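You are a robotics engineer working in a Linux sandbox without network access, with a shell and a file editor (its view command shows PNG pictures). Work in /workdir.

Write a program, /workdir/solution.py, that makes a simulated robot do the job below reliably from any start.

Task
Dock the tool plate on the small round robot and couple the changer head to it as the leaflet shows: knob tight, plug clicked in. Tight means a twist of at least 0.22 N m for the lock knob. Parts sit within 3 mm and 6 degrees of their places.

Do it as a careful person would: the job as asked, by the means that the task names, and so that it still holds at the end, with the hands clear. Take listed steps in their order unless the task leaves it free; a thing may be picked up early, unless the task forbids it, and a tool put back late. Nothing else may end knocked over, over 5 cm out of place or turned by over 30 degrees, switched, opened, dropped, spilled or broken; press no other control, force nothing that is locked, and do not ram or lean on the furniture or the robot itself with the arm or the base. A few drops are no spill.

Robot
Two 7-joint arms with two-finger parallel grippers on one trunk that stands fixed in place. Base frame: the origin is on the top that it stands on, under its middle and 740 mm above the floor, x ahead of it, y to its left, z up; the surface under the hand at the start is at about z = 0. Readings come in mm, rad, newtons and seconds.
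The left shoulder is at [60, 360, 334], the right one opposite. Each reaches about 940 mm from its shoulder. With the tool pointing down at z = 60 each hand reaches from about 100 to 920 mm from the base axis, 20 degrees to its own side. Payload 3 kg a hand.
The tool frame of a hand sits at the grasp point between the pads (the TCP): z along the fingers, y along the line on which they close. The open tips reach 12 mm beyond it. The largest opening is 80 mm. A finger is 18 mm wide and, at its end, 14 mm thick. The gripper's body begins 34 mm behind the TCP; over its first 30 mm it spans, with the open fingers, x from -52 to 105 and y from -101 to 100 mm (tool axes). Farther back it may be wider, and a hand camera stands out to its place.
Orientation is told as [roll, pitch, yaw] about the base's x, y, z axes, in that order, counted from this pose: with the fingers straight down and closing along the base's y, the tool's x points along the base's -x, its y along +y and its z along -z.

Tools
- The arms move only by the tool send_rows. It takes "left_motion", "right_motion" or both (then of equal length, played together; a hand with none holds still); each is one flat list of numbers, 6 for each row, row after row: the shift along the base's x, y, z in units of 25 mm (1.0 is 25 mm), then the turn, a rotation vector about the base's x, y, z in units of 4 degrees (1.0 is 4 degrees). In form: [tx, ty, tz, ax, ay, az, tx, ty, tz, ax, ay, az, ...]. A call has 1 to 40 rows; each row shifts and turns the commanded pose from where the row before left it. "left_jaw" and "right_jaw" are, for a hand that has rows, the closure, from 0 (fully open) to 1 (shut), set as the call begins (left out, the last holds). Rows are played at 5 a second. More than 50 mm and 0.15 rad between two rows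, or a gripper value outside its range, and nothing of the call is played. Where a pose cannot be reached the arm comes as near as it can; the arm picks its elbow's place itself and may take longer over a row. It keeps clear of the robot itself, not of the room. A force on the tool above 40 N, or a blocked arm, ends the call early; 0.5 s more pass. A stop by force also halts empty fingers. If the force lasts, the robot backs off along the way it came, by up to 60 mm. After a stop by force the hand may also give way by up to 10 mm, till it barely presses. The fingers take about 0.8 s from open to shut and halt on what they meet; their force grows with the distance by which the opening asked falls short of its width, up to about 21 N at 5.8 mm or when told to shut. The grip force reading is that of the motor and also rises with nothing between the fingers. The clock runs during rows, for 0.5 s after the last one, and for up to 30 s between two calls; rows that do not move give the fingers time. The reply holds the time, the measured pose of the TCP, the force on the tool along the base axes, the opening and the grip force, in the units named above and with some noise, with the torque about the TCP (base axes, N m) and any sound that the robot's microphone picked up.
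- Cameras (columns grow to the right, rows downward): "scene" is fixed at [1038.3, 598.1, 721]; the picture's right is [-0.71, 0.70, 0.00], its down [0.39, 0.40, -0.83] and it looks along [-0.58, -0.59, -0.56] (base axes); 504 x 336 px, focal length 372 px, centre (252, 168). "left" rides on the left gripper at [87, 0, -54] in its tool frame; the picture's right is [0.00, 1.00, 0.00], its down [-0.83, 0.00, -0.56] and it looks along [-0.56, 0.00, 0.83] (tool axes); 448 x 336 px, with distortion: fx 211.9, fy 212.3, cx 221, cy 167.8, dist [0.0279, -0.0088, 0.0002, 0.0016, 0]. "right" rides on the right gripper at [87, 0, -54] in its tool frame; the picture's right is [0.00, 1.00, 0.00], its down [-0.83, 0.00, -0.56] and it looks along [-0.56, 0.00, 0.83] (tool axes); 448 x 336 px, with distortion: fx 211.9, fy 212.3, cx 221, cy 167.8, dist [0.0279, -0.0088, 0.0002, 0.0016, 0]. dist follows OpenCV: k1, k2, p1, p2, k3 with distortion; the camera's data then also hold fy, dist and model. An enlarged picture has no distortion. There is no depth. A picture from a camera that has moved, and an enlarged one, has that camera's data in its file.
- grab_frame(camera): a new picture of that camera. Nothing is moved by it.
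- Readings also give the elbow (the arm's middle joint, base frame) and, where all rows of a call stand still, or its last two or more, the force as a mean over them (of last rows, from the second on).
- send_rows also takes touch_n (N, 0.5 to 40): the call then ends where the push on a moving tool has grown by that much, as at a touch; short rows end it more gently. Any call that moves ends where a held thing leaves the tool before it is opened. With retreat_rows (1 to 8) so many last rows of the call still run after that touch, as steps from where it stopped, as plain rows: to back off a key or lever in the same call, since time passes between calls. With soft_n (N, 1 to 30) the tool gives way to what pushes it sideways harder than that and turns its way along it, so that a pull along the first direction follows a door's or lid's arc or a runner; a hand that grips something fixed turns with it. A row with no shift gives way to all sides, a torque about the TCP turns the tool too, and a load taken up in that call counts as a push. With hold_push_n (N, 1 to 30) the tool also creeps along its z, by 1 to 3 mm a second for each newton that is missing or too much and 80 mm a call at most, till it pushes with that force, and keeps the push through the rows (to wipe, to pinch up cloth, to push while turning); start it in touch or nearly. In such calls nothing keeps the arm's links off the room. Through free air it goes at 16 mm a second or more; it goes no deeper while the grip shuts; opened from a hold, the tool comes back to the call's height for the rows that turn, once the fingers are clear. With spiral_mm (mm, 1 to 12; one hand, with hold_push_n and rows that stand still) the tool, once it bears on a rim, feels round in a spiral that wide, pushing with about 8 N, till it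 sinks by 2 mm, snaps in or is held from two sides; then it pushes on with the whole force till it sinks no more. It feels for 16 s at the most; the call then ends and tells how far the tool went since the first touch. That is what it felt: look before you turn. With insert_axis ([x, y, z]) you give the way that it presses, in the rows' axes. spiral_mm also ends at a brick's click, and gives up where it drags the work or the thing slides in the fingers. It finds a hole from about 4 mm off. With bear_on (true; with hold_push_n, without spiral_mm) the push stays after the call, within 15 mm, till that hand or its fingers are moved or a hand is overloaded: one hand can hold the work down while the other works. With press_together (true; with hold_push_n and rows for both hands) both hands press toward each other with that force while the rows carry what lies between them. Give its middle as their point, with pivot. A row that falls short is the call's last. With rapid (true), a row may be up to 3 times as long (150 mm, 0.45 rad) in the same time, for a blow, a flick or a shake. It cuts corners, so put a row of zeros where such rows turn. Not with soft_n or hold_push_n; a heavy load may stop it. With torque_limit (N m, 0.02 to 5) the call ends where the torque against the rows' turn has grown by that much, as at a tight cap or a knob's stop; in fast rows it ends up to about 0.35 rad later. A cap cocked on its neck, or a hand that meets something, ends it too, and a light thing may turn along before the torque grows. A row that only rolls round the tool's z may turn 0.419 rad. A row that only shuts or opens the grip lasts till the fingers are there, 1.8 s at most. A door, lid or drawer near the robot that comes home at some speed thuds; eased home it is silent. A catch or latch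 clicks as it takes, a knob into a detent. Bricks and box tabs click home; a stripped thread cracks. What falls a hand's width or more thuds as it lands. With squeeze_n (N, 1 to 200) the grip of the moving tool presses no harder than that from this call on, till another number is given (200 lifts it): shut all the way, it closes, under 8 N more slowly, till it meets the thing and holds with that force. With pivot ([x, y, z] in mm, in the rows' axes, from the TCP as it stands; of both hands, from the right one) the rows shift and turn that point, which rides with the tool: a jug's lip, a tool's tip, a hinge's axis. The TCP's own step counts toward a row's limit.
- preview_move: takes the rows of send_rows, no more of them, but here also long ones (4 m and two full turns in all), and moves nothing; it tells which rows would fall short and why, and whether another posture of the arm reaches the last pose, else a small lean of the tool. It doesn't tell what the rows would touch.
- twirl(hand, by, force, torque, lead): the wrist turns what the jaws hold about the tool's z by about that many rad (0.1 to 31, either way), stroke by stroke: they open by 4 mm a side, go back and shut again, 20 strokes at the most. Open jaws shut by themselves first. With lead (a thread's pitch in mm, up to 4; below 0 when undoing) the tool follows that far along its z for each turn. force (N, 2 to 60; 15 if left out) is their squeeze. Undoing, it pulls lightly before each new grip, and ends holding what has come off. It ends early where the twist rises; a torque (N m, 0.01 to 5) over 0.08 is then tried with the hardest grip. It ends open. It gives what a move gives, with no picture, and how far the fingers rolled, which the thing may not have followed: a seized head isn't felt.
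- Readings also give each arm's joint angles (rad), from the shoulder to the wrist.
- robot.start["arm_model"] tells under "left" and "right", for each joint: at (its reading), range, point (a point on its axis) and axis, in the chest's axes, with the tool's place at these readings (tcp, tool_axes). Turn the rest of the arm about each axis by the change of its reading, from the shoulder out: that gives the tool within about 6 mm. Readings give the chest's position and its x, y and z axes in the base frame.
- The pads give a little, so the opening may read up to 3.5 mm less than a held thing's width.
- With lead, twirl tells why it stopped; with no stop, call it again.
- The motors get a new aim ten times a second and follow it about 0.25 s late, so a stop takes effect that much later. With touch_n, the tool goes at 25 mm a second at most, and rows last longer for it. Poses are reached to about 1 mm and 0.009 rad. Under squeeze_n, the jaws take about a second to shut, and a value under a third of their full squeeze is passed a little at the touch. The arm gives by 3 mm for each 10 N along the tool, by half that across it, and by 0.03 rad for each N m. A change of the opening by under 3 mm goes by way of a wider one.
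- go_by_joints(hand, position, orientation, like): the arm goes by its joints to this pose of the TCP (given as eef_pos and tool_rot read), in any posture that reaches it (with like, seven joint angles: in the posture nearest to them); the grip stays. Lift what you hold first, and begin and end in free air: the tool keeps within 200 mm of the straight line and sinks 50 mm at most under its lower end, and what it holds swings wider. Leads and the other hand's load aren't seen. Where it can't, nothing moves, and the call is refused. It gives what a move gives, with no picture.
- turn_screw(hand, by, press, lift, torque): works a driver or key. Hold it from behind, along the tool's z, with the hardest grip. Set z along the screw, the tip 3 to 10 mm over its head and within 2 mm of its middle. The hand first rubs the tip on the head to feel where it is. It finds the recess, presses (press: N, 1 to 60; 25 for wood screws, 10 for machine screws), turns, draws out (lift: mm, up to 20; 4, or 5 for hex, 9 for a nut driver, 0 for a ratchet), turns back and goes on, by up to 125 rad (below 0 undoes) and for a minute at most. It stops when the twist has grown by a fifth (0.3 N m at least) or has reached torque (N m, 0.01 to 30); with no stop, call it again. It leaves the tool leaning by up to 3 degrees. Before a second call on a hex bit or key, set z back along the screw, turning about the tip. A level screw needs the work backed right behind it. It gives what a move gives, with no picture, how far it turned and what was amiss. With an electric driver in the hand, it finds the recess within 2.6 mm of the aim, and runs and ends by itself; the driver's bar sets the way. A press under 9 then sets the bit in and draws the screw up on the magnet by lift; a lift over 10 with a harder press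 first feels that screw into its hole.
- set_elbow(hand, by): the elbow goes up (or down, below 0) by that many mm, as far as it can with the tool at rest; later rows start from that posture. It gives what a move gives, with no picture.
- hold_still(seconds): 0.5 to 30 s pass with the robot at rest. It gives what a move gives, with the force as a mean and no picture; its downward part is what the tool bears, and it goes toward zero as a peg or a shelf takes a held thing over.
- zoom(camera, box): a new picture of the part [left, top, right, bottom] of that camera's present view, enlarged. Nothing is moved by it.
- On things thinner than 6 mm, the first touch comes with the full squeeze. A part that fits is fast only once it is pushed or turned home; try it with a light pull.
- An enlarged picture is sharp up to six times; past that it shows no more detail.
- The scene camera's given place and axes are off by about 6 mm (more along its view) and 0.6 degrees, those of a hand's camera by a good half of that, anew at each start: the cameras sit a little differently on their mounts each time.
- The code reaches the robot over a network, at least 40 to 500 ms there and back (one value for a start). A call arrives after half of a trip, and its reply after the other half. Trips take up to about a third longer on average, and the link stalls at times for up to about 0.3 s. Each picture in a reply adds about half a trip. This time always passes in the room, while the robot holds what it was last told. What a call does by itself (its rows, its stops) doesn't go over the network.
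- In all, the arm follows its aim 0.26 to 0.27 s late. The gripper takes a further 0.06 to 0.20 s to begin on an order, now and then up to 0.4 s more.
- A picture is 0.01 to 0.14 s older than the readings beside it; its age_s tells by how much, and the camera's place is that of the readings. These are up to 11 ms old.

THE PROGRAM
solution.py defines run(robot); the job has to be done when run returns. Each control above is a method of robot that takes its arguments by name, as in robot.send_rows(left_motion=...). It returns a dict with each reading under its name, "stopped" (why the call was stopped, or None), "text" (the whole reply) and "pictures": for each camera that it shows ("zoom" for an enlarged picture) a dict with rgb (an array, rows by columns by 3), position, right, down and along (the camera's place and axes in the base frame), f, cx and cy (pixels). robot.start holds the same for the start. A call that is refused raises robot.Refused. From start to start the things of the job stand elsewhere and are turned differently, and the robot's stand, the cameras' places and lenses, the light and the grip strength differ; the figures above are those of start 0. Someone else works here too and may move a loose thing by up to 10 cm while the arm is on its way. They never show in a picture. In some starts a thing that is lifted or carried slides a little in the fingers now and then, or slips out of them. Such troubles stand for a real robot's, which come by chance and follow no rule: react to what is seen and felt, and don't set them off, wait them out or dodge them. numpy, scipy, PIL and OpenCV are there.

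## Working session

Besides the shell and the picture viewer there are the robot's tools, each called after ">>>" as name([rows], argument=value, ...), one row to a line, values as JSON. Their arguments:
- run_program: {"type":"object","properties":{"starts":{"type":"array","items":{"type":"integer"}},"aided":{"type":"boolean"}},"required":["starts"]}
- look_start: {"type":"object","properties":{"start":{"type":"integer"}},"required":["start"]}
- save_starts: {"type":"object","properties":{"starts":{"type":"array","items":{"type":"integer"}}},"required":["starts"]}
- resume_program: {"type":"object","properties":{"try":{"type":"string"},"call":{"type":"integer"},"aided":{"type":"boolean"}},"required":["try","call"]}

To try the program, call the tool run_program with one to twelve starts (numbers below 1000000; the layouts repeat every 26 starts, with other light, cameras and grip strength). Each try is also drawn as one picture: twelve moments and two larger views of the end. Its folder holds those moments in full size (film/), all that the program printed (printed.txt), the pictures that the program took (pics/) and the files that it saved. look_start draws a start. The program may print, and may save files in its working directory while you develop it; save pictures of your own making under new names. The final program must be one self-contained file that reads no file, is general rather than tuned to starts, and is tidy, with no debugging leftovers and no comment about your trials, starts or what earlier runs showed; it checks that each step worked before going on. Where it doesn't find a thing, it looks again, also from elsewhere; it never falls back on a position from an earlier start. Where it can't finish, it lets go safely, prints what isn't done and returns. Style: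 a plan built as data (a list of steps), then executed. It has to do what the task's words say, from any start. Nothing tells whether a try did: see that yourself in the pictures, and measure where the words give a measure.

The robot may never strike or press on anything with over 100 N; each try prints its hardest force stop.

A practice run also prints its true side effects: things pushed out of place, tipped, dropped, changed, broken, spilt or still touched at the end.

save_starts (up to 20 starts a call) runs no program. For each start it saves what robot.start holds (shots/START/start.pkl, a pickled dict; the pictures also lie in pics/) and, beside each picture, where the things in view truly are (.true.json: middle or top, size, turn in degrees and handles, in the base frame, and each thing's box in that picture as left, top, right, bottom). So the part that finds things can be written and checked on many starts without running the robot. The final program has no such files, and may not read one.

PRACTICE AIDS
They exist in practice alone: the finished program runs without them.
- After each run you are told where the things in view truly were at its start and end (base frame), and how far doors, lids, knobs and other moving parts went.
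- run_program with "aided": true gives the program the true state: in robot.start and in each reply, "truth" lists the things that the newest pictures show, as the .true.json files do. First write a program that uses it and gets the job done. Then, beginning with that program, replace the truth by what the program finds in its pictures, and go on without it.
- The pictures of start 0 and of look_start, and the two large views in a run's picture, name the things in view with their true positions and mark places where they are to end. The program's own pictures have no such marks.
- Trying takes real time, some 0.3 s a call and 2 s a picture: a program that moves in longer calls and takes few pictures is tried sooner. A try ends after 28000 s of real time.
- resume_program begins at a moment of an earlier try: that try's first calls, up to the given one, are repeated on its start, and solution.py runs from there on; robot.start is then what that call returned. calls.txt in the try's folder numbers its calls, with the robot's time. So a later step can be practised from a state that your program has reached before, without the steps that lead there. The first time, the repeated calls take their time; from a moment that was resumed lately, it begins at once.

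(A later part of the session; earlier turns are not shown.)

```bash
cd /workdir; sed -n 1,330p src/6_job.py
```

```text
# ----------------------------------------------------------------------------------------- job

@dataclass(frozen=True)
class Step:
    """Bring a part to its seat on a base.

    `seat` is where its foot ends up, `depth` how far it sinks to get there, and `proud` how far
    above the seat it comes to rest before it is screwed or pressed home.
    """
    action: str
    part: str
    base: str
    seat: tuple
    depth: float
    proud: float = 0


PLAN = [
    Step("set_in", "blue post", "round robot", (-38, 0, 88), 12),
    Step("set_in", "orange post", "round robot", (38, 0, 88), 12),
    Step("set_in", "plate", "round robot", (0, 0, 124), 13),
    Step("set_in", "pin 1", "plate", (*PIN_HOLES[0], 4), 12),
    Step("set_in", "pin 2", "plate", (*PIN_HOLES[1], 4), 12),
    Step("set_in", "head", "plate", (0, 0, 16), 38),
    Step("screw_on", "knob", "head", (0, 0, 26), 12, proud=8),
    Step("click_in", "plug", "head", (64, 0, 16), 10, proud=4),
]
SEARCH_ORDER = ("holder", "plate", "head", "knob", "plug", "blue post", "orange post", "pin 1", "pin 2")
ATTEMPTS = 12
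TRIES_PER_GRIP = 2
SURE = 0.5
THREAD_PITCH = 1.25
SNUG_TWIST, LEAST_TWIST, AIMED_TWIST = 0.15, 0.26, 0.35
HOLD_DOWN = 8


def kind_of(key):
    return key.rstrip(" 12")


class Job:
    """Carries out the plan, checking each step by touch and by eye."""

    def __init__(self, robot):
        readings = dict(robot.start)
        self.arms = [Arm(robot, side, readings) for side in ("left", "right")]
        self.scene = Camera(robot, "scene")
        self.world = World(self.arms)
        self.things = self.world.things
        self.held = self.held_key = self.grip = None
        self.last_seen, self.mirages, self.on_thread, self.setbacks = {}, [], False, 0

    # Getting about.

    def travel(self, arm, goal, opening=None, onward=None):
        """Take a clear path to a state, from which another can be reached. False if there is none."""
        held = self.held if arm is self.arm else None
        for states in self.world.routes(arm, goal, opening or arm.opening, [self.held_key], held)[:2]:
            last_leg = np.zeros((0, 5)) if onward is None else spaced([goal, onward], 30)[1:]
            whole = np.vstack([states, last_leg])
            self.make_room(arm, whole)
            if arm.can_play(whole):
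                self.arm = arm
                if not self.follow(arm, states, opening):
                    raise Trouble("the arm fell short of its goal")
                if len(last_leg) and self.world.rows_on_course(arm, last_leg) < len(last_leg):
                    arm.square_up()
                return True
        return False

    def follow(self, arm, states, opening=None):
        """Play a path, bringing the elbow back whenever it strays. False if the arm falls short."""
        while len(states):
            count = self.world.rows_on_course(arm, states)
            if count < min(3, len(states)):
                arm.square_up()
                count = max(self.world.rows_on_course(arm, states), 2)
            risky = self.world.overhang(arm.postures(states[:count])) > 2 * OVERHANG
            count = np.r_[risky != risky[0], True].argmax()
            self.checked(arm.play(states[:count], opening, **({"touch_n": 10} if risky[0] else {})))
            if length(arm.state[:3] - states[count - 1, :3]) > 10:
                return False
            states = states[count:]
        self.world.note_free(arm.silhouette(OVERHANG + 5))
        return True

    def visit(self, viewpoints):
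        """Go to the best viewpoint that can be got to. False if there is none."""
        return any(self.travel(choice.arm, choice.state, 80) for choice in viewpoints[:6])

    def approach(self, choices, height):
        """Go to some height above the best choice that can be got to, and return that choice."""
        for choice in choices[:8]:
            if self.travel(choice.arm, raised(choice.state, height), choice.opening, choice.state):
                return choice
            self.world.failures.append(choice)
        return None

    def make_room(self, arm, states):
        """Take the other arm, as far as can be, clear of these states and of the way on to the work."""
        over_work = arm.unwound([[*self.centre[:2], 220, yaw, 0] for yaw in (0, 90, 180, 270)])
        onward = np.linspace(np.r_[states[-1, :2], 240, states[-1, 3:]], over_work[0], 5)
        idle, needed, wanted = self.world.other(arm), arm.postures(states), arm.postures([*onward, *over_work])
        gap, later_gap = (self.world.gap_between(idle.posture, balls)[0] for balls in (needed, wanted))
        if min(gap, later_gap) < ARM_GAP and not self.park(idle, needed, wanted, ARM_GAP) and gap < ARM_GAP - 15:
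            self.park(idle, needed, wanted, gap + 12)

    def park(self, arm, needed, wanted, least_gap):
        """Take an empty hand out of the way of some postures of the other arm. False if there is no way out."""
        standing = self.world.other(arm).posture
        passing_gap = min(least_gap, self.world.gap_between(arm.posture, standing)[0] - 15)
        for choice in self.world.parkings(arm, needed, wanted, least_gap)[:6]:
            for route in self.world.routes(arm, choice.state, arm.opening, [self.held_key]):
                if self.world.gap_between(arm.postures(route), standing).min() > passing_gap and arm.can_play(route):
                    self.follow(arm, route)
                    if self.world.gap_between(arm.posture, needed)[0] < ARM_GAP:
                        arm.square_up()
                    return True
        return False

    def holds(self):
        return abs(self.arm.opening - self.grip.width) < 4.5

    def checked(self, reply):
        if self.held and not self.holds():
            raise Trouble(f"the {self.held_key} has left the fingers")
        if reply["stopped"]:
            raise Trouble(reply["stopped"])

    def rise(self):
        self.checked(self.arm.shift(HOVER * UP, 20))

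    # Looking.

    def overviews(self):
        """Wide pictures: from where the cameras are, then from each hand as it turns round higher up."""
        yield [self.scene.take(), *(arm.look() for arm in self.arms)]
        for arm, turn in itertools.product(self.arms, (-140, -70, 0, 70, 140)):
            start = arm.commanded
            goal = arm.unwound([*start[:2], 400, arm.azimuth(start) + turn, 0])
            self.checked(arm.play(spaced([start, np.r_[goal[:3], start[3:]], goal], 30)[1:], touch_n=10))
            yield [arm.look()]

    def find_work(self):
        """Note where the round robot stands, with more doubt of a place that failed. Returns the pictures."""
        failed = self.centre if self.things else np.full(3, np.inf)
        self.things.clear()
        overviews, drums = [], []
        for views in self.overviews():
            overviews += views
            for drum in itertools.chain(*map(find_drums, views)):
                drum.score -= 0.3 * (length(drum.pose[:3, 3] - failed) < 60)
                drums.append(drum)
            if any(drum.score > SURE for drum in drums):
                break
        if not drums:
            raise Trouble("the round robot is not to be seen")
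        self.things["round robot"] = max(drums, key=by_score)
        return overviews

    def prepare(self):
        """Find the round robot, survey the table round it, and tune both hand cameras on its rings."""
        overviews = self.find_work()
        self.world.note_free(overviews[0].eye[None])
        for view in overviews:
            self.note_table(view)
        self.arm = min(self.arms, key=lambda arm: abs(length(self.centre - arm.shoulder * (1, 1, 0)) - 500))
        views = [view for azimuth in self.compass(4) for view in self.survey(azimuth)]
        self.note_leaflet(overviews + views)
        for arm in (self.arm, self.world.other(self.arm)):
            self.calibrate(arm)
        self.note_leaflet(overviews[1:] + views, self.things.get("leaflet"))
        for key in SEARCH_ORDER:
            self.things.update({key: part for part in self.sightings(key, views)[:1] if part.score > SURE})

    @property
    def centre(self):
        return self.things["round robot"].pose[:3, 3] * (1, 1, 0)

    def compass(self, count):
        """Directions all round, in an order that the wrist can follow without unwinding."""
        azimuths = [self.arm.unwound([*self.centre, 360 * i / count, 0])[3] for i in range(count)]
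        return sorted(azimuths, key=lambda yaw: yaw * np.sign(np.mean(azimuths) - self.arm.state[3] + 1e-6))

    def panorama(self, viewpoints):
        """Two pictures side by side from the best of some viewpoints."""
        if not self.visit(viewpoints):
            return []
        views = [self.arm.look_at_pixel((column, 0), 1.75) for column in (0, self.arm.camera.size[0])]
        for view in views:
            self.note_table(view)
        return views

    def survey(self, azimuth, radius=270, distance=480):
        """Pictures of the table, looking outward from the round robot."""
        return self.panorama(self.world.viewpoints(self.arms, self.arm, self.centre + radius * direction(azimuth), distance,
                                                   yaws=azimuth + np.array([0, -20, 20]), pitches=(0, 12, -12)))

    def note_table(self, view):
        """Widen the known table by what a picture shows of it, less the doubt that grows with distance."""
        for border in table_region(view):
            points = view.at_height(border[::4, 0], 0)
            doubt = 5 + 0.012 * length(points - view.eye) ** 2 / view.eye[2]
            points += doubt[:, None] * unit(self.centre - points)
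            self.world.table = hull_of(self.world.table, points[doubt < 60, :2])

    def note_leaflet(self, views, known=None):
        others = self.world.others("leaflet")
        leaflet = known or find_leaflet(views, self.centre, others)
        if leaflet:
            self.things["leaflet"] = refine(leaflet, views, [10, 10, 0, 0, 0, 3], others, reaches=(6, 3))

    def calibrate(self, arm):
        """Look at the rings from several sides to learn how the camera sits on the hand."""
        known, top = self.things["round robot"], self.centre + 100 * UP
        for distance in (300, 380, 250):
            if self.visit(self.world.viewpoints([arm], arm, top, distance, ["round robot"])):
                views = [arm.look(top, 150)]
                found = find_rings(self.centre, views[0])
                if found:
                    break
        else:
            raise Trouble("the round robot's rings are not to be seen")
        top = moved(found.pose, 100 * UP)
        for azimuth, distance, pitch in zip(self.compass(4), (150, 210, 150, 210), (0, 20, 20, 0)):
            if self.visit(self.world.viewpoints([arm], arm, top, distance, yaws=azimuth + np.array([0, -25, 25]),
                                                pitches=(pitch, pitch - 15))):
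                views.append(arm.look(top, 65))
        found = tune_camera(found, views)
        if found.score < SURE:
            raise Trouble("the camera could not be tuned on the rings")
        if known.name == "drum":
            self.things["round robot"] = found
        else:
            arm.set_bias(known.pose[:3, 3] - found.pose[:3, 3])

    def sightings(self, key, views, may_lie=False, guess=None):
        """Where these pictures may show a part, the likeliest first. Places where a grip found nothing count less."""
        others = self.world.others(key)
        found = [thing for view in views for thing in search(kind_of(key), view, others, may_lie)]
        found += [judged(guess, view, others) for view in views if guess]
        for thing in found:
            thing.score -= 0.15 * sum(length(thing.middle - place) < 15 for place in self.mirages)
        return best_first(found)

    def forget(self, key):
        if key in self.things:
            self.last_seen[key] = self.things.pop(key).middle

    def dismiss(self, key):
        """Forget a part, and trust sightings at that place less."""
        self.mirages.append(self.things[key].middle)
        self.forget(key)

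    def outlooks(self, key):
        """Pictures from more and more places: where the part was last seen, then all round."""
        if key in self.last_seen:
            for distance, yaws in ((320, YAWS[::2]), (400, self.arm.state[3] + np.array([120, 150, 180, 210, 240]))):
                yield self.panorama(self.world.viewpoints(self.arms, self.arm, self.last_seen[key] * (1, 1, 0), distance,
                                                          ["round robot"], yaws))
        for count, radius, distance in ((4, 200, 480), (7, 170, 340), (7, 430, 400)):
            for azimuth in self.compass(count):
                if self.world.beyond(self.centre + radius * direction(azimuth), self.world.table) < 0:
                    yield self.survey(azimuth, radius, distance)

    def guesses(self, step):
        """Where a missing part may be: in its seat if it was lost there, else where pictures suggest."""
        seat = self.seat_of(step) @ pose(step.proud * UP)
        if step.part in self.last_seen and length((self.last_seen[step.part] - seat[:3, 3])[:2]) < 15:
            yield Thing(kind_of(step.part), seat)
        tried = []
        for views in self.outlooks(step.part):
            for guess in self.sightings(step.part, views, may_lie=True):
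                if guess.score > 0.33 and all(length(guess.middle - place) > 20 for place in tried):
                    tried.append(guess.middle)
                    yield guess

    def inspect(self, key, guess):
        """Take a close look at where a part may be, and note how it rests there. False if it is not there."""
        world = self.world.with_thing(key, guess)
        if not self.visit(world.viewpoints(self.arms, self.arm, guess.middle, 200, [key])):
            return False
        view = self.arm.look(guess.middle, min(guess.shape.radius, 70) + 30)
        found = [part for part in self.sightings(key, [view], True, guess) if part.score > SURE]
        for part in found[:1]:
            if part.name == "pin" and on_edge(part):
                part = tip_ahead(refound(part, view, 5, world.others(key)), view)
            self.things[key] = part
        return bool(found)

    def find(self, step):
        """Make sure that a part's place is known."""
        if step.part not in self.things and not any(self.inspect(step.part, guess) for guess in self.guesses(step)):
            self.mirages.clear()
            raise DeadEnd(f"the {step.part} is not to be seen")

    def look_again(self, key):
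        """Measure a loose part from close by, unless it is hidden. One that has gone is forgotten."""
        part, others = self.things[key], self.world.others(key)
        view = self.arm.look(part.middle, min(part.shape.radius, 70) + 22)
        if visible_share(part, view, others) > 0.3:
            part = self.things[key] = refound(part, view, 14, others)
            reverse = refound(end_for_end(part), view, 5, others) if on_edge(part) else part
            if reverse.score > max(part.score + 0.08, SURE):
                self.things[key] = reverse
                raise Trouble(f"the {key} lies the other way round")
            if part.score < 0.45:
                self.dismiss(key)
                raise Trouble(f"the {key} is not where it was")
        return part

    def look_in_hand(self):
        """Measure how the held part lies in the fingers. Returns the picture."""
        tool = self.arm.tool
        part = self.held.at(tool @ self.held.pose)
        view = self.arm.look(part.middle, min(part.shape.radius, 40) + 18)
        view.hand.shape = hand_shape(round(max(self.arm.opening, self.grip.width + 1)), False)
        part = fit_in_hand(part, view, tool)
        if part.score < 0.25:
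            raise Trouble(f"the {self.held_key} cannot be made out in the fingers")
        self.held = in_hand(part, tool)
        return view

    # Picking up and setting down.

    def seat_of(self, step):
        return self.things[step.base].pose @ pose(step.seat)

    def grasps(self, step, world):
```

```bash
cd /workdir; sed -n 331,640p src/6_job.py
```

```text
        """A part that is to be screwed on has to be in line with the hand."""
        return world.grasps(step.part, self.seat_of(step), self.arm, 3 if step.action == "screw_on" else 90)

    def fetch(self, step):
        """Get the part into a grip from which it can be seated."""
        for turn in range(6):
            self.find(step)
            choices = self.grasps(step, self.world)
            choice = self.approach(choices, HOVER)
            if choice:
                self.pick(step.part, choice)
                if choice.direct:
                    return
                self.set_down(step)
            elif not choices or turn > 1:
                self.push_clear(step)
        raise Trouble(f"no good grip on the {step.part}")

    def pick(self, key, choice):
        arm, planned = self.arm, self.things[key]

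        def grasp_on(part):
            state = state_of(part.pose @ inverse(planned.pose) @ tool_poses(choice.state)[0])
            return np.r_[state[:3], choice.state[3] + wrapped(state[3] - choice.state[3]), choice.state[4]]

        state = grasp_on(self.look_again(key))
        self.world.failures.append(choice)
        if not np.isfinite(self.world.rate(arm, state[None], choice.grip.opening, [key], margin=1.2)[0]):
            raise Trouble(f"the {key} stands too close to something for this grip")
        arm.settle(raised(state, HOVER - 8), 1.2)
        self.checked(arm.glide(state, 5, touch_n=6))
        part = self.look_again(key)
        state = grasp_on(part)
        if length(state[:2] - arm.state[:2]) > 7:
            raise Trouble(f"the {key} has moved")
        arm.settle(state, 0.7)
        arm.set_opening(0)
        grip = replace(choice.grip, width=max(arm.opening, 8)) if choice.grip.rough else choice.grip
        if abs(arm.opening - grip.width) > 4:
            arm.set_opening(grip.opening)
            self.dismiss(key)
            raise Trouble(f"the fingers did not close on the {key}")
        self.world.failures.pop()
        self.held, self.held_key, self.grip, self.setbacks = gripped(part, arm.tool, grip), key, grip, 0
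        self.rise()

    def bring(self, seat, height):
        """Carry the held part to that height above a pose. Returns the hand state for the pose itself, if any."""
        choice = self.approach(self.world.placings(self.arm, self.held_key, self.held, self.grip, seat, 0.3), height)
        return choice.state if choice else None

    def state_for(self, seat, like):
        """The hand state, near a given one, that puts the held part at a pose."""
        held, tool = self.held.pose, tool_poses(like)[0]
        seat = tool @ in_hand(self.held.at(seat), tool).pose
        state = state_of(seat @ inverse(held))
        state[3] = like[3] + wrapped(state[3] - like[3])
        state[:3] += seat[:3, 3] - (tool_poses(state)[0] @ held)[:3, 3]
        return state

    def foot_height(self):
        return (self.arm.tool @ self.held.pose)[2, 3]

    def let_go(self, at=None):
        self.things[self.held_key] = self.held.at(self.arm.tool @ self.held.pose if at is None else at)
        self.held = self.held_key = None
        self.arm.set_opening(min(self.grip.width + 12, 80))
        self.rise()

    def put_at(self, place):
        """Set the held part down on the table at a pose. False if that cannot be reached."""
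        state = self.bring(place, 30)
        if state is None:
            return False
        tipped = 0.1 < abs(place[2, 2]) < 0.99
        key, measurable = self.held_key, not (self.grip.rough or tipped) and self.setbacks < TRIES_PER_GRIP
        if measurable:
            self.look_in_hand()
            state = self.state_for(place, state)
        self.arm.glide(raised(state, -4), 2, touch_n=3)
        self.let_go(place)
        if not measurable:
            self.forget(key)
        return True

    def set_down(self, step):
        """Put the held part on a free spot of the table, where it can be gripped better."""
        key, fallbacks = self.held_key, []
        for place in self.world.free_places(self.arm, key):
            if len(fallbacks) < 32 and self.world.placings(self.arm, key, self.held, self.grip, place, 0.3):
                there = self.held.at(place)
                for later in self.grasps(step, self.world.with_thing(key, there))[:1]:
                    if later.direct and self.put_at(place):
                        return
                    fallbacks.append(replace(there, score=-later.cost - 2 * tilt_of(there)))
        if not any(self.put_at(there.pose) for there in best_first(fallbacks)[:6]):
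            raise DeadEnd(f"no place to set the {key} down")

    def push_clear(self, step):
        """Push a part that cannot be gripped where, or as, it lies."""
        key, part = step.part, self.things[step.part]
        pushable = part.name not in ROUND_PARTS or (part.name == "knob" and not on_edge(part))
        choice = self.approach(self.world.pushes(key, self.seat_of(step), self.arm), HOVER) if pushable else None
        if choice is None:
            self.dismiss(key)
            raise Trouble(f"the {key} is out of reach")
        self.world.failures.append(choice)
        self.checked(self.arm.glide(choice.state, 5, touch_n=6))
        self.arm.shift(choice.shift, 4, touch_n=15)
        self.things[key] = part.at(pose((self.arm.state[:3] - choice.state[:3] - choice.slack) * (1, 1, 0)) @ part.pose)
        self.arm.shift(-4 * unit(choice.shift), 4)
        self.rise()
        if not self.inspect(key, self.things[key]):
            self.forget(key)

    # Seating.

    def line_up(self, step):
        """Bring the part just above its seat. Returns the hand state that would seat it."""
        if self.held and self.setbacks >= TRIES_PER_GRIP:
            self.set_down(step)
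        if not self.held:
            self.fetch(step)
        state = self.bring(self.seat_of(step), step.depth + 22)
        if state is None:
            self.set_down(step)
            raise Trouble(f"the {step.part} has to be gripped anew")
        self.checked(self.arm.glide(raised(state, step.depth + 11), 8, touch_n=5))
        view = self.look_in_hand()
        self.adjust(step.base, view, [self.held.at(self.arm.tool @ self.held.pose)])
        state = self.state_for(self.seat_of(step), state)
        self.checked(self.arm.glide(raised(state, step.depth + 4), 8, touch_n=5))
        self.arm.settle(raised(state, step.depth + 4))
        return state

    def adjust(self, key, view, hiding=()):
        """Correct a seated thing's place by a picture, if that shows it well."""
        others = [*self.world.others(key, self.held_key), *hiding]
        thing = self.things[key]
        if len(outline(thing, view, others)[0]) > 45:
            found = refine(thing, [view], [0.7, 0.7, 0, 0, 0, 0.4], others, reaches=(5, 3, 2))
            if found.score > SURE:
                self.things[key] = found

    def lower(self, step, state, force):
        """Lower the part till it comes to rest, feeling for the hole if need be."""
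        arm, level = self.arm, self.seat_of(step)[2, 3] + step.proud
        arm.clicked = False
        arm.shift((state[2] + step.proud - 4 - arm.state[2]) * UP, 2, touch_n=force)
        if self.foot_height() > level + 1.6:
            arm.play([arm.commanded] * 3, hold_push_n=12, spiral_mm=3, insert_axis=[0, 0, -1])
        if not self.holds():
            raise Trouble(f"the {step.part} has left the fingers")
        if self.foot_height() > level + 1.6 and not arm.clicked:
            raise Trouble(f"the {step.part} stops {self.foot_height() - level:.0f} mm short")

    def release(self, state):
        """Take all force off a seated part, and leave it."""
        self.arm.ease_off()
        self.arm.settle(np.r_[state[:2], self.arm.state[2], state[3:]], 0.6)
        self.let_go()

    def set_in(self, step):
        state = self.line_up(step)
        self.lower(step, state, 8)
        self.release(state)
        self.confirm(step)

    def screw_on(self, step):
        """Start the knob on the stud and turn it till the twist is reached with the knob down on the head."""
        if not self.on_thread:
            self.lower(step, self.line_up(step), 4)
            self.things[step.part], self.held, self.held_key = self.held.at(self.seat_of(step)), None, None
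            self.on_thread = True
        else:
            self.return_to_knob(step)
        arm, axis = self.arm, self.seat_of(step)[:3, 3] + (GRIPS["knob"][0].tips + FINGER_TIP[2]) * UP
        for _ in range(5):
            reply = arm.call("twirl", hand=arm.side, by=25, lead=THREAD_PITCH, torque=SNUG_TWIST)
            arm.trust_readings(1.0)
            arm.settle(np.r_[axis[:2], axis[2] + 2, arm.easy_yaw(), 0], 0.8)
            if reply["stopped"]:
                break
        twist, excess = self.tighten(), self.feel_top(self.things[step.part])
        if twist < LEAST_TWIST or abs(excess) > 1.8:
            self.on_thread = -3 < excess < step.proud - 2.5
            if not self.on_thread:
                self.forget(step.part)
            raise Trouble(f"the knob bore {twist:.2f} N m, and its top is {excess:.1f} mm above its place")
        print(f"knob: tightened with {twist:.2f} N m")

    def tighten(self):
        """Turn the knob slowly, pressing down so that the plate stays on its posts. Returns the twist that it bore."""
        arm, grip, twists = self.arm, GRIPS["knob"][0], [0.0, 0.0]
        arm.set_opening(0)
        if abs(arm.opening - grip.width) < 4:
            arm.shift(-GIVE_PER_NEWTON * HOLD_DOWN * UP, 1.2)
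            while len(twists) < 16 and np.mean(twists[-2:]) < AIMED_TWIST:
                self.checked(arm.play([arm.commanded - [0, 0, 0, 1.5, 0]] * 3))
                twists.append(arm.readings[arm.side + "_ft_torque"][2])
        arm.set_opening(grip.opening)
        arm.trust_readings(1.0)
        return np.convolve(twists, [0.5, 0.5], "valid").max()

    def return_to_knob(self, step):
        choices = [choice for choice in self.grasps(step, self.world) if choice.state[4] == 0]
        choice = self.approach(choices, HOVER)
        if choice is None:
            raise Trouble("the knob is out of reach")
        self.checked(self.arm.glide(raised(choice.state, 3), 5, touch_n=6))

    def feel_top(self, part):
        """How much higher than expected the lowest edge of the shut fingers finds a part's top."""
        arm, state = self.arm, self.arm.commanded
        turn = tool_poses(state)[0, :3, :3]
        tip = FINGER_TIP * (np.clip(-10 * turn[2, 0], -0.9, 0.9), 0, 1)
        state[:3] = np.r_[part.middle[:2], part.skin[:, 2].max()] - turn @ tip
        self.checked(arm.glide(raised(state, 18), 10))
        arm.set_opening(1)
        arm.glide(raised(state, -6), 1.5, touch_n=3)
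        excess = arm.state[2] - state[2]
        self.rise()
        return excess

    def click_in(self, step):
        """Press the plug home, a little harder each time, till it is heard to click."""
        state = self.line_up(step)
        self.lower(step, state, 6)
        for force in (15, 22, 30):
            if not self.arm.clicked:
                self.arm.glide(raised(state, -GIVE_PER_NEWTON * force - 0.5), 1, touch_n=force)
        self.release(state)
        self.confirm(step)

    def sees_seated(self, step):
        """Whether a picture from here shows a part in its seat. Its place is noted in any case."""
        key, seat = step.part, self.seat_of(step)
        part, others = Thing(kind_of(key), seat), self.world.others(key)
        view = self.arm.look(part.middle, min(part.shape.radius, 60) + 15)
        slack = [1.5, 1.5, 0, 0, 0, 0 if part.name in ROUND_PARTS else 1.5]
        found = refound(part, view, 2, others, slack)
        seen = found.score > 0.36 and length(found.pose[:2, 3] - seat[:2, 3]) < 3
        self.things[key] = found if seen else part
        return seen

    def confirm(self, step):
        """Check that a part sits in its seat: a round one by its click or its height, a flat one by eye."""
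        key, seated = step.part, self.sees_seated(step)
        part = self.things[key]
        if part.name in ROUND_PARTS:
            seated = (step.action == "click_in" and self.arm.clicked) or abs(self.feel_top(part)) < 2.5
        else:
            for turn in (90, -90):
                yaws = self.arm.state[3] + turn + np.array([0, -30, 30, 180])
                if not seated and self.visit(self.world.viewpoints([self.arm], self.arm, part.middle, 190, [key], yaws)):
                    seated = self.sees_seated(step)
        if not seated:
            self.forget(key)
            raise Trouble(f"the {key} does not sit in its place")

    # The whole job.

    def recover(self):
        """After trouble: note a part that has left the fingers, and get the hand up and clear."""
        arm = self.arm
        self.setbacks += 1
        if self.held and not self.holds():
            self.things[self.held_key] = self.held.at(arm.tool @ self.held.pose)
            self.forget(self.held_key)
            self.held = self.held_key = None
        cramped = not np.isfinite(self.world.rate(arm, arm.state[None], arm.opening, [self.held_key], self.held, 20)[0])
        if cramped or arm.state[2] < 65:
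            arm.shift(HOVER * UP, 10, touch_n=15)

    def attempt(self, label, action, *arguments, tries=ATTEMPTS):
        """Do something, recovering from trouble and trying again. False if it never works."""
        self.world.failures.clear()
        spent = 0
        while spent < tries:
            try:
                if spent:
                    self.recover()
                action(*arguments)
                return True
            except Trouble as trouble:
                print(f"{label}: {trouble}")
                spent += trouble.weight
        return False

    def stand_back(self):
        """Put down whatever is still held, and take both hands away from the work."""
        self.recover()
        if self.held and not any(self.put_at(place) for place in self.world.free_places(self.arm, self.held_key)[:12]):
            self.arm.shift(-self.arm.state[2] * UP, 5, touch_n=4)
            self.let_go()
        standing = self.world.other(self.arm).posture
        if "round robot" in self.things and not self.park(self.arm, standing, standing, ARM_GAP):
            self.rise()


def run(robot):
    job, remaining = Job(robot), list(PLAN)
    try:
        if job.attempt("survey", job.prepare, tries=3):
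            while remaining and job.attempt(remaining[0].part, getattr(job, remaining[0].action), remaining[0]):
                print(f"{remaining.pop(0).part}: done")
    finally:
        job.attempt("hands clear", job.stand_back, tries=2)
        print("Not done: " + ", ".join(step.part for step in remaining) if remaining else "The job is done.")
```

```bash
cd /workdir; cat src/4_arm.py; cat dev/wrap.py dev/drops.py dev/drops.txt dev/core.py
```

```text
# ---------------------------------------------------------------------------------------- arms

UPPER_ARM, FOREARM, HAND = slice(0, 5), slice(5, 15), slice(15, 19)
LINK_RADII = [62] * 10 + [70, 80] + [55] * 3
HAND_BALLS = np.array([[0, 0, -20, 55], [0, 62, -70, 50], [0, -62, -70, 50], [90, 0, -65, 30]])
BALL_RADII = np.r_[LINK_RADII, HAND_BALLS[:, 3]]
GIVE_PER_NEWTON = 0.3


class Arm:
    """One arm with its hand and camera: what it can reach, where it is, and its motions."""

    def __init__(self, robot, side, readings):
        self.robot, self.side, self.readings = robot, side, readings
        self.camera = Camera(robot, side)
        model, chest = robot.start["arm_model"][side], np.eye(4)
        chest[:3] = np.c_[np.transpose(readings["chest axes"]), readings["chest position"]]
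        self.zero, self.limits = np.array(model["at"]), np.array(model["range"])
        self.points, self.axes = moved(chest, model["point"]), unit(np.array(model["axis"]) @ chest[:3, :3].T)
        self.tool_at_zero = np.eye(4)
        self.tool_at_zero[:3] = chest[:3] @ np.r_[np.c_[np.transpose(model["tool_axes"]), model["tcp"]], [[0, 0, 0, 1]]]
        self.twists = np.zeros((7, 4, 4))
        self.twists[:, :3, :3] = np.cross(np.eye(3), self.axes[:, None])
        self.twists[:, :3, 3] = np.cross(self.points, self.axes)
        self.shoulder = self.points[0]
        self.roll_sign = np.sign(self.chain(self.zero[None])[1][0, 6] @ -self.tool_at_zero[:3, 2])
        self.aim, self.clicked = self.tool, False

    # What the readings tell.

    @property
    def tool(self):
        roll, pitch, yaw = np.degrees(self.readings[self.side + "_tool_rot"])
        return pose(self.readings[self.side + "_eef_pos"] + self.camera.bias, yaw, pitch, roll) @ TOOL_DOWN

    @property
    def joints(self):
        return np.array(self.readings[self.side + "_joint angles"])

    @property
    def state(self):
        return self.unwound(state_of(self.tool), self.joints[6])

    @property
    def opening(self):
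        return self.readings[self.side + "_gripper_width"]

    # Kinematics.

    def azimuth(self, states):
        return heading(states[..., :2] - self.shoulder[:2])

    def unwound(self, states, wrist=None):
        """The same states, with the yaw that lies nearest to the wrist's angle (or its mid range)."""
        states = np.array(states, float)
        wrist = self.limits[6].mean() if wrist is None else wrist
        near = self.azimuth(states) + self.roll_sign * np.degrees(wrist)
        states[..., 3] = near + wrapped(states[..., 3] - near)
        return states

    def easy_yaw(self):
        """The yaw nearest to the present one that leaves the wrist room to turn either way."""
        wrist = np.clip(self.joints[6], *(self.limits[6] + (0.7, -0.7)))
        return self.state[3] + self.roll_sign * np.degrees(wrist - self.joints[6])

    def chain(self, joints):
        """For rows of joint angles: a point on each joint's axis, the axes, and the tool's pose."""
        change = (joints - self.zero)[..., None, None]
        links = np.eye(4) + np.sin(change) * self.twists + (1 - np.cos(change)) * (self.twists @ self.twists)
        for joint in range(1, 7):
            links[:, joint] = links[:, joint - 1] @ links[:, joint]
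        points, axes = ((links[..., :3, :3] @ vectors[..., None])[..., 0] for vectors in (self.points, self.axes))
        return points + links[..., :3, 3], axes, links[:, 6] @ self.tool_at_zero

    def joint_step(self, joints, goals, scale, freedom, damping):
        """A least change of the joints toward some poses of the tool, and how far off those are."""
        points, axes, tools = self.chain(joints)
        twist = Rotation.from_matrix(goals[:, :3, :3] @ tools[:, :3, :3].transpose(0, 2, 1)).as_rotvec()
        error = np.c_[(goals[:, :3, 3] - tools[:, :3, 3]) / scale, twist]
        jacobian = np.concatenate([np.cross(axes, tools[:, None, :3, 3] - points) / scale, axes], 2) * freedom[:, None]
        gain = np.linalg.solve(jacobian.transpose(0, 2, 1) @ jacobian + damping * np.eye(6), error[..., None])
        step = (jacobian @ gain)[..., 0] * freedom
        return step / np.maximum(1, 2 * np.abs(step).max(1, keepdims=True)), length(error)

    def solve(self, states):
        """Joint angles for hand states, elbow up, and whether each state is reached."""
        goals, joints = tool_poses(states), np.tile([0, 0.2, 0, 2.0, 0, 0.9, 0], (len(states), 1))
        joints[:, 0] = np.radians(self.azimuth(states)) * np.sign(self.axes[0, 2])
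        joints[:, 6] = np.radians(states[:, 3] - self.azimuth(states)) * self.roll_sign
        for _ in range(24):
            joints = np.clip(joints, self.limits[:, 0], self.limits[:, 1])
            step, error = self.joint_step(joints, goals, 300, np.array([1, 1, 0.15, 1, 1, 1, 1]), 0.002)
            joints = joints + step
        return joints, error < 0.005

    def track(self, states, start=None):
        """The joint angles that the arm will pass through: it moves its joints as little as it can."""
        joints, result = (self.joints if start is None else start)[None], []
        for goal in tool_poses(states):
            for _ in range(3):
                joints = joints + self.joint_step(joints, goal[None], 1000, np.ones(7), 1e-5)[0]
            result.append(joints[0])
        return np.array(result)

    def balls(self, joints):
        """Centres of balls (see BALL_RADII) that fill the links and the hand."""
        points, axes, tools = self.chain(np.reshape(joints, (-1, 7)))

        def housing(joint, reach):
            return [points[:, joint] + side * reach * axes[:, joint] for side in (1, -1)]

        def link(joint):
            return [points[:, joint] + (points[:, joint + 1] - points[:, joint]) * share for share in (0.25, 0.5, 0.75)]

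        centres = housing(1, 68) + link(1) + housing(3, 58) + housing(5, 62) + link(3)
        in_tool = [(0, 0, -260), (0, 0, -205), (0, 0, -150), *HAND_BALLS[:, :3]]
        return np.stack(centres + [tools[:, :3, :3] @ point + tools[:, :3, 3] for point in np.array(in_tool)], 1)

    def postures(self, states):
        return self.balls(self.solve(np.array(states, float))[0])

    @property
    def posture(self):
        return self.balls(self.joints)

    def silhouette(self, inset=0):
        """Points round the arm as it stands now."""
        balls = zip(self.posture[0], BALL_RADII)
        return np.vstack([centre + circle(radius - inset, 0, 12) for centre, radius in balls])

    # Motions.

    def call(self, control, **arguments):
        reply = ask(self.robot, control, **arguments)
        self.readings.update(reply)
        sounds = str(reply.get("heard"))
        self.clicked = (self.clicked or "snap" in sounds or "click" in sounds) and "pop" not in sounds
        return reply

    def rows(self, states):
        """The rows that take the commanded pose through these states."""
        poses = np.r_[self.aim[None], tool_poses(states)]
        twists = Rotation.from_matrix(poses[1:, :3, :3] @ poses[:-1, :3, :3].transpose(0, 2, 1)).as_rotvec()
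        return np.c_[np.diff(poses[:, :3, 3], axis=0) / 25, np.degrees(twists) / 4].ravel().tolist()

    def trust_readings(self, share):
        """Bring the remembered command closer to the measured pose."""
        gap = inverse(self.aim) @ self.tool
        twist = Rotation.from_matrix(gap[:3, :3]).as_rotvec(degrees=True)
        self.aim = self.aim @ nudge(share * np.r_[gap[:3, 3], twist])

    def play(self, states, opening=None, **options):
        """Send one row for each state. Returns the last reply."""
        if opening is not None:
            options[self.side + "_jaw"] = float(np.clip(1 - opening / 80, 0, 1))
        for first in range(0, len(states), 40):
            part = states[first:first + 40]
            reply = self.call("send_rows", **{self.side + "_motion": self.rows(part)}, **options)
            self.aim = tool_poses(part[-1])[0]
            astray = length(self.aim[:3, 3] - self.tool[:3, 3]) > 8
            self.trust_readings(1.0 if reply["stopped"] or astray or "hold_push_n" in options else 0.3)
            if reply["stopped"] or astray:
                break
        return reply

    @property
    def commanded(self):
        return self.unwound(state_of(self.aim), self.joints[6])

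    def glide(self, goal, step=30.0, **options):
        """Go straight to a state nearby."""
        start, goal = self.commanded, np.array(goal, float)
        goal[3] = start[3] + wrapped(goal[3] - start[3])
        return self.play(spaced([start, goal], step)[1:], **options)

    def shift(self, offset, step=30.0, **options):
        return self.glide(self.commanded + np.r_[offset, 0, 0], step, **options)

    def settle(self, goal, tolerance=0.5):
        """Go to a state nearby and work off the error that remains across the table."""
        for _ in range(5):
            self.glide(goal, 12)
            if length(self.state[:2] - goal[:2]) < tolerance:
                break
            self.trust_readings(0.7)

    def ease_off(self):
        """Rise by as much as the arm has given, till the hand no longer presses down."""
        for _ in range(4):
            push = self.readings[self.side + "_force"][2]
            if push < 3:
                break
            self.shift(GIVE_PER_NEWTON * push * UP, 3)
        self.trust_readings(1.0)

    def set_opening(self, opening):
        return self.play([self.commanded] * 3, opening)

    def square_up(self):
        """Swing the elbow, in steps so small that the hand stays put, to the posture that planning counts on."""
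        state, place = self.commanded[None], pose(-self.camera.bias) @ self.aim @ TOOL_DOWN
        orientation = Rotation.from_matrix(place[:3, :3]).as_euler("xyz").tolist()
        (planned,), (reached,) = self.solve(state)
        steps = int(np.abs(planned - self.joints).max() / 0.4 + 0.95) if reached else 0
        with suppress(Trouble):
            for guess in np.linspace(self.joints, planned, steps + 1)[1:]:
                like = self.track(state, guess)[0]
                if length(self.balls((self.joints + like) / 2) - self.posture)[0, HAND].max() > 8:
                    break
                self.call("go_by_joints", hand=self.side, position=place[:3, 3].tolist(), orientation=orientation,
                          like=like.tolist())

    def can_play(self, states):
        """Whether the robot itself expects to reach all of these states."""
        states = states[np.unique(np.linspace(0, len(states) - 1, 38).astype(int))]
        return "fall short" not in ask(self.robot, "preview_move", **{self.side + "_motion": self.rows(states)})["text"]

    def set_bias(self, bias):
        """Shift what this arm reads, so that both arms agree on where things are."""
        self.camera.bias = self.camera.bias + bias
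        self.aim = pose(bias) @ self.aim

    # Pictures.

    def look_at_pixel(self, pixel, zoom):
        return self.camera.take(pixel, zoom, Thing("hand", self.tool, hand_shape(round(self.opening), False)))

    def look(self, point=None, radius=None):
        """The camera's whole picture, or one enlarged to show that radius round a point."""
        if point is None:
            return self.look_at_pixel(None, 1)
        local = moved(inverse(self.tool @ CAMERA_IN_TOOL), point)
        pixel = self.camera.centre + self.camera.focal * local[:2] / local[2]
        return self.look_at_pixel(pixel, self.camera.size[1] / 2 / (self.camera.focal * radius / local[2]))


def spaced(states, step):
    """States along straight lines through the given ones, at most `step` mm and a like angle apart."""
    result = [np.array(states[0], float)]
    for start, end in zip(states, states[1:]):
        change = np.subtract(end, start)
        count = int(np.ceil(max(length(change[:3]) / step, length(change[3:]) / min(7.5, step / 2), 1e-6)))
        result += [start + change * (i + 1) / count for i in range(count)]
    return np.array(result)



# ======================= DEV WRAPPER
import pickle, time, traceback
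LOG=dict(views=[],snaps=[],moves=[]); T0=time.time(); LOGF=open('dev.txt','w'); CUR={}
def dprint(*a):
    t=CUR['job'].arms[0].readings['time_s'] if 'job' in CUR else 0
    print('%6.1f'%t,*a,file=LOGF,flush=True)
class Spy:
    def __init__(s,r): s._r=r; s.start=r.start; s.Refused=r.Refused; s.truth=r.start.get('truth')
    def __getattr__(s,n):
        f=getattr(s._r,n)
        def g(**k):
            r=f(**k)
            if n=='zoom':
                j=CUR['job']; h=k['camera']; a=[a for a in j.arms if a.side==h]
                LOG['views'].append(dict(cam=h,pic=r['pictures']['zoom'],truth=r.get('truth'),tag='/'.join(STACK[-3:]),tool=a[0].tool if a else None,opening=a[0].opening if a else None,mount=a[0].camera.mount.copy() if a else np.zeros(6),bias=a[0].camera.bias.copy() if a else np.zeros(3),things={k:(t.name,t.pose.copy()) for k,t in j.things.items()},held=(j.held_key,j.held.pose.copy()) if j.held else None))
                dprint('      pic',len(LOG['views'])-1,h)
            elif n=='preview_move':
                if 'fall short' in r['text']: dprint('      preview:',r['text'][:230].replace('\n',' '))
            else:
                h='left' if ('left_motion' in k or k.get('hand')=='left') else 'right'
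                LOG['moves'].append((n,h,k,{a:b for a,b in r.items() if a not in ('pictures','truth')}))
                extra=[l for l in r['text'].split('\n') if not l.startswith(('left_','right_','chest','time_s','stopped','left joints','right joints'))]
                dprint('     ',n[:5],h[0],len(k.get(h+'_motion',[]))//6,{a:(round(b,2) if isinstance(b,float) else b) for a,b in k.items() if 'motion' not in a},r[h+'_eef_pos'],np.degrees(r[h+'_tool_rot']).round(1).tolist(),'F',r[h+'_force'],*(['tz',r[h+'_ft_torque'][2],r[h+'_grasp_force']] if STACK[-1:]==['tighten'] else []),'w',r[h+'_gripper_width'],'q',np.round(r[h+'_joint angles'],1).tolist() if n!='send_rows' or len(k.get(h+'_motion',[]))>60 else '','TOUCH' if 'changed by as much' in (r['stopped'] or '') else (r['stopped'] or '').replace('stopped in ','')[:130],str(extra)[:300] if extra else '')
            return r
        return g
STACK=[]
def brief(x):
    if isinstance(x,Thing): return '%s@%s y%.1f t%.1f s%.2f'%(x.name,x.pose[:3,3].round(1).tolist(),heading(x.pose[:2,0]),angle_between(x.pose[:3,2],UP),x.score)
    if isinstance(x,Step): return x.part
    if isinstance(x,Arm): return x.side
    if isinstance(x,Choice): return '%s c%.0f %s w%s d%s'%(x.arm.side,x.cost,x.state.round().tolist(),x.grip and x.grip.width,x.direct)
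    if isinstance(x,(str,int,float)): return x
    return ''
def traced(name):
    f=getattr(Job,name)
    def g(self,*a,**k):
        CUR['job']=self; STACK.append(name); dprint(' '*len(STACK)+name,*[brief(x) for x in a]); c0=time.process_time()
        rd=self.arms[0].readings
        LOG['snaps'].append(dict(name=name,t=rd['time_s'],args=[brief(x) for x in a],readings={k:v for k,v in rd.items() if k not in ('pictures','truth','arm_model','text')},things={k:(t.name,t.pose.copy()) for k,t in self.things.items()},held=(self.held_key,self.held.pose.copy(),dict(self.grip.__dict__)) if self.held else None,table=self.world.table,free=self.world.known_free,arm=self.arm.side,cams={x.side:(x.camera.mount.copy(),x.camera.bias.copy()) for x in self.arms}))
        try:
            r=f(self,*a,**k); note=''
            if name=='look_in_hand': note='%s lean %.1f'%(brief(self.held),lean(self.held))
            if name=='calibrate': note='%s mount %s bias %s'%(brief(self.things['round robot']),a[0].camera.mount.round(2),a[0].camera.bias.round(2))
            if name=='look_again': note=brief(r)
            if name=='adjust': note=brief(self.things[a[0]])
            if name=='confirm': note='%s seat %s'%(brief(self.things[a[0].part]),self.seat_of(a[0])[:3,3].round(1))
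            if name=='lower': note='foot %.1f seat %.1f'%(self.foot_height(),self.seat_of(a[0])[2,3])
            if name=='prepare': note='; '.join(brief(self.things[k]) if k in self.things else k+' MISSING' for k in SEARCH_ORDER)
            if name=='inspect': note=brief(self.things[a[0]]) if r else 'NOT THERE'
            if name=='find_work': note=brief(self.things['round robot'])
            if name=='feel_top': note='%.2f'%r
            if name=='approach': note=brief(r) if r else 'NONE of %d'%len(a[0])
            if name=='note_leaflet': note=brief(self.things.get('leaflet'))
            if note or time.process_time()-c0>3: dprint(' '*len(STACK)+'=>',name,note,'cpu %.1f'%(time.process_time()-c0))
            return r
        except Trouble as t:
            dprint(' '*len(STACK)+'TROUBLE',name,t); raise
        finally: STACK.pop()
    setattr(Job,name,g)
for n in 'prepare survey note_leaflet find_work tighten calibrate inspect approach feel_top stand_back park find look_again look_in_hand fetch pick set_down push_clear line_up adjust lower set_in screw_on click_in confirm recover let_go carry_out'.split(): 
    if hasattr(Job,n): traced(n)
_run=run
def run(robot):
    try: _run(Spy(robot))
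    except Exception: dprint(traceback.format_exc()); print(traceback.format_exc()[-200:])
    finally:
        LOG['start']=robot.start; pickle.dump(LOG,open('log.pkl','wb')); import resource; print('cpu %.0f s %d MB'%(time.process_time(),resource.getrusage(0).ru_maxrss/1024))

# ======================= DEV: repeated drops of one part
def _run(spy):
    import os
    seed=int(abs(spy.start['left_eef_pos'][0])*1000+abs(spy.start['right_eef_pos'][1])*10+spy.start['pictures']['scene']['rgb'].sum()%997); rng=np.random.default_rng(seed)
    kinds=open('/workdir/dev/drops.txt').read().split(','); key=kinds[seed%len(kinds)].strip(); step=[s for s in PLAN if s.part==key][0]; print('TEST',key)
    job=Job(spy)
    def truth():
        return [(x['centre'],x['tilt']) for x in job.scene.robot.zoom(camera='scene',box=[0,0,504,336])['truth']+job.scene.robot.zoom(camera=job.arm.side,box=[2,2,446,334])['truth'] if kind_of(key) in x['name'].replace('rest ','')][:2]
    try:
        job.attempt('survey',job.prepare,tries=3)
        pre={'plate':2,'head':5}.get(key,0)
        for s in PLAN[:pre]: job.attempt(s.part,getattr(job,s.action),s)
        virtual={'plate':Thing('plate',job.seat_of(PLAN[2]))}; virtual['head']=Thing('head',virtual['plate'].pose@pose((0,0,16)))
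        if step.base not in job.things: job.things[step.base]=virtual[step.base]
        for n in range(6):
            t0=job.arm.readings['time_s']
            ok=job.attempt(key,lambda:job.held or job.fetch(step)); print('fetch',n,ok,'%.0f s'%(job.arm.readings['time_s']-t0))
            if not ok or n==5: break
            def drop():
                arm=job.arm; over=key in('plate','head') and rng.random()<.6
                for _ in range(60):
                    c=job.centre+(rng.uniform(30,135) if over else rng.uniform(150,260))*direction(rng.uniform(0,360))
                    if not over and (job.world.beyond(c,job.world.table)>-150 or length(job.world.skins(key)[:,:2]-c[:2]).min()<25): continue
                    goal=arm.unwound([*c[:2],rng.uniform(190,240),rng.uniform(0,360),rng.choice([0,0,-30,45]) if key=='knob' else 0])
                    if np.isfinite(job.world.rate(arm,goal[None],arm.opening,[key],job.held,5,10)[0]) and job.travel(arm,goal): break
                dprint('FORCED DROP',key,arm.state.round()); d=direction(rng.uniform(0,360))*25
                arm.play([arm.commanded+np.r_[d*k,0,0] for k in (1,2,3)],job.grip.width+8); arm.set_opening(0); job.recover()
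            try: drop()
            except Trouble as t: print('drop:',t); job.recover()
            print(' dropped',truth())
        if job.held and pre: print('seated',job.attempt(key,getattr(job,step.action),step))
    finally:
        job.attempt("hands clear", job.stand_back, tries=2)
knob,plate,head,knob,plate,head,pin 1
import glob,pickle,json,time,sys
sys.path.insert(0,'/workdir')
for f in sorted(glob.glob('/workdir/src/*.py')): exec(compile(open(f).read(),f,'exec'))
from mont import mont
def overlay(view,things,others=(),k=2,crop=None,label=None):
    im=cv2.resize(view.rgb[...,::-1].astype(np.uint8),None,fx=k,fy=k,interpolation=cv2.INTER_CUBIC)
    for t in things:
        _,px,_=outline(t,view,[o for o in list(others)+list(things) if o is not t])
        for u in px: cv2.circle(im,(int(((u[0]+.5)*k-.5)*16),int(((u[1]+.5)*k-.5)*16)),12,(0,255,0) if 'plug' not in t.name else (255,0,255),-1,cv2.LINE_AA,4)
    if crop is not None:
        c=(view.project(things[0].middle)*k).astype(int); im=cv2.getRectSubPix(im,(2*crop,2*crop),(float(c[0]),float(c[1])))
    if label: cv2.putText(im,label,(4,16),0,.5,(0,255,255),1)
    return im
def tp(l):
    T=np.eye(4); T[:3,:3]=l['R']; T[:3,3]=l['p']; return T
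exec(open('/workdir/dev/truth.py').read())
class LR:
    def __init__(s,start): s.start=start
class Log:
    def __init__(s,run):
        s.dir='/workdir/runs/'+run; s.L=pickle.load(open(s.dir+'/log.pkl','rb')); s.r=LR(s.L['start'])
        s.cams={c:Camera(s.r,c) for c in ('scene','left','right')}; s.V=s.L['views']
    def view(s,i,own=True):
        v=s.V[i]; c=s.cams[v['cam']]
        if own: c=copy.copy(c); c.mount=v['mount'].copy(); c.bias=v['bias'].copy()
        hand=Thing('hand',v['tool'],hand_shape(round(v['opening']),False)) if v['tool'] is not None else None
        return View(v['pic'],c,hand)
    def things(s,i): return {k:Thing(n,p) for k,(n,p) in s.V[i]['things'].items()}
    def held(s,i):
        v=s.V[i]; return Thing(kind_of(v['held'][0]),v['tool']@v['held'][1]) if v['held'] else None
    def truth(s,i): return true_things([s.V[i]['truth']])
def brief(x):
    return '%s@%s y%.1f t%.1f s%.2f'%(x.name,x.pose[:3,3].round(1).tolist(),heading(x.pose[:2,0]),angle_between(x.pose[:3,2],UP),x.score)
def show(ims,out='v/a.png',cols=3):
    h=max(i.shape[0] for i in ims); w=max(i.shape[1] for i in ims); rows=(len(ims)+cols-1)//cols
    M=np.zeros((rows*h,cols*w,3),np.uint8)
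    for n,i in enumerate(ims): M[n//cols*h:n//cols*h+i.shape[0],n%cols*w:n%cols*w+i.shape[1]]=i
    cv2.imwrite('/workdir/'+out,M)
class Mock:
    """kinematic stand-in: rows are played exactly"""
    class Refused(Exception): pass
    def __init__(s,start): s.start=start; s.job=None
    def preview_move(s,**k): return {'text':''}
    def send_rows(s,**k):
        h='left' if 'left_motion' in k else 'right'; arm=[a for a in s.job.arms if a.side==h][0]; T=arm.aim.copy()
        for r in np.reshape(k[h+'_motion'],(-1,6)): T[:3,3]+=25*r[:3]; T[:3,:3]=Rotation.from_rotvec(4*r[3:],degrees=True).as_matrix()@T[:3,:3]
        st=arm.unwound(state_of(T),arm.joints[6]+np.radians(np.reshape(k[h+'_motion'],(-1,6))[:,5].sum()*4)*arm.roll_sign); q=arm.solve(st[None])[0][0]
        print('   move',h,len(k[h+'_motion'])//6,st.round().tolist())
        out={h+'_eef_pos':T[:3,3]-arm.camera.bias,h+'_tool_rot':Rotation.from_matrix((T@TOOL_DOWN)[:3,:3]).as_euler('xyz'),h+'_joint angles':q,'stopped':None,'text':''}
        if h+'_jaw' in k: out[h+'_gripper_width']=80*(1-k[h+'_jaw'])
        return out
def job_at(L,name,t):
    S=min([s for s in L.L['snaps'] if s['name']==name],key=lambda s:abs(s['t']-t)); r=Mock(L.L['start']); j=r.job=Job(r)
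    j.arms[0].readings.update(S['readings']); j.things.update({k:Thing(n,p) for k,(n,p) in S['things'].items()}); j.world.table=S['table']; j.world.known_free=S['free']
    for a in j.arms:
        a.camera.mount,a.camera.bias=S['cams'][a.side]; a.aim=a.tool
        if a.side==S['arm']: j.arm=a
    if S['held']: j.held_key=S['held'][0]; j.held=Thing(kind_of(j.held_key),S['held'][1]); j.grip=Grip(**S['held'][2]) if isinstance(S['held'][2],dict) else GRIPS[j.held.name][S['held'][2]]
    return j
def step_of(k): return [s for s in PLAN if s.part==k][0]
Mock.set_elbow=lambda s,**k:{'stopped':None}
def why(w,arm,states,opening,skip=(),held=None):
    """one word for each state"""
    out=[]
    q,ok=arm.solve(states); balls=arm.balls(q); tools=tool_poses(states); hand=hand_shape(round(opening))
    for i,s in enumerate(states):
        sl=np.r_[np.minimum(q[i]-arm.limits[:,0],arm.limits[:,1]-q[i])-[0,0,0,.04,0,0,.06],q[i,3]-.5]
        if not ok[i]: out.append('reach'); continue
        if sl.min()<.03: out.append('q%d'%(sl.argmin()+1)); continue
        back=inverse(tools[i]); G={}
        for t in w.others(*skip):
            p=t.skin; G['hand-'+t.name]=hand.distance(moved(back,p)).min()
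            if held is not None: G['held-'+t.name]=held.distance(moved(back,p)).min()
            p=p[length(p[:,:2]-arm.shoulder[:2])>190]
            if len(p): G['link-'+t.name]=(length(balls[i,FOREARM][:,None]-p).min(1)-BALL_RADII[FOREARM]).min()
        G['self']=(hand.distance(moved(back,balls[i,UPPER_ARM]))-BALL_RADII[UPPER_ARM]).min(); G['floor']=moved(tools[i],hand.corners)[:,2].min()
        k=min(G,key=G.get); oh=w.overhang(balls[i:i+1])[0]; out.append(('%s%.0f'%(k,G[k]) if G[k]<25 else '.')+('/oh%.0f'%oh if oh>5 else ''))
    return ' '.join(out)
```

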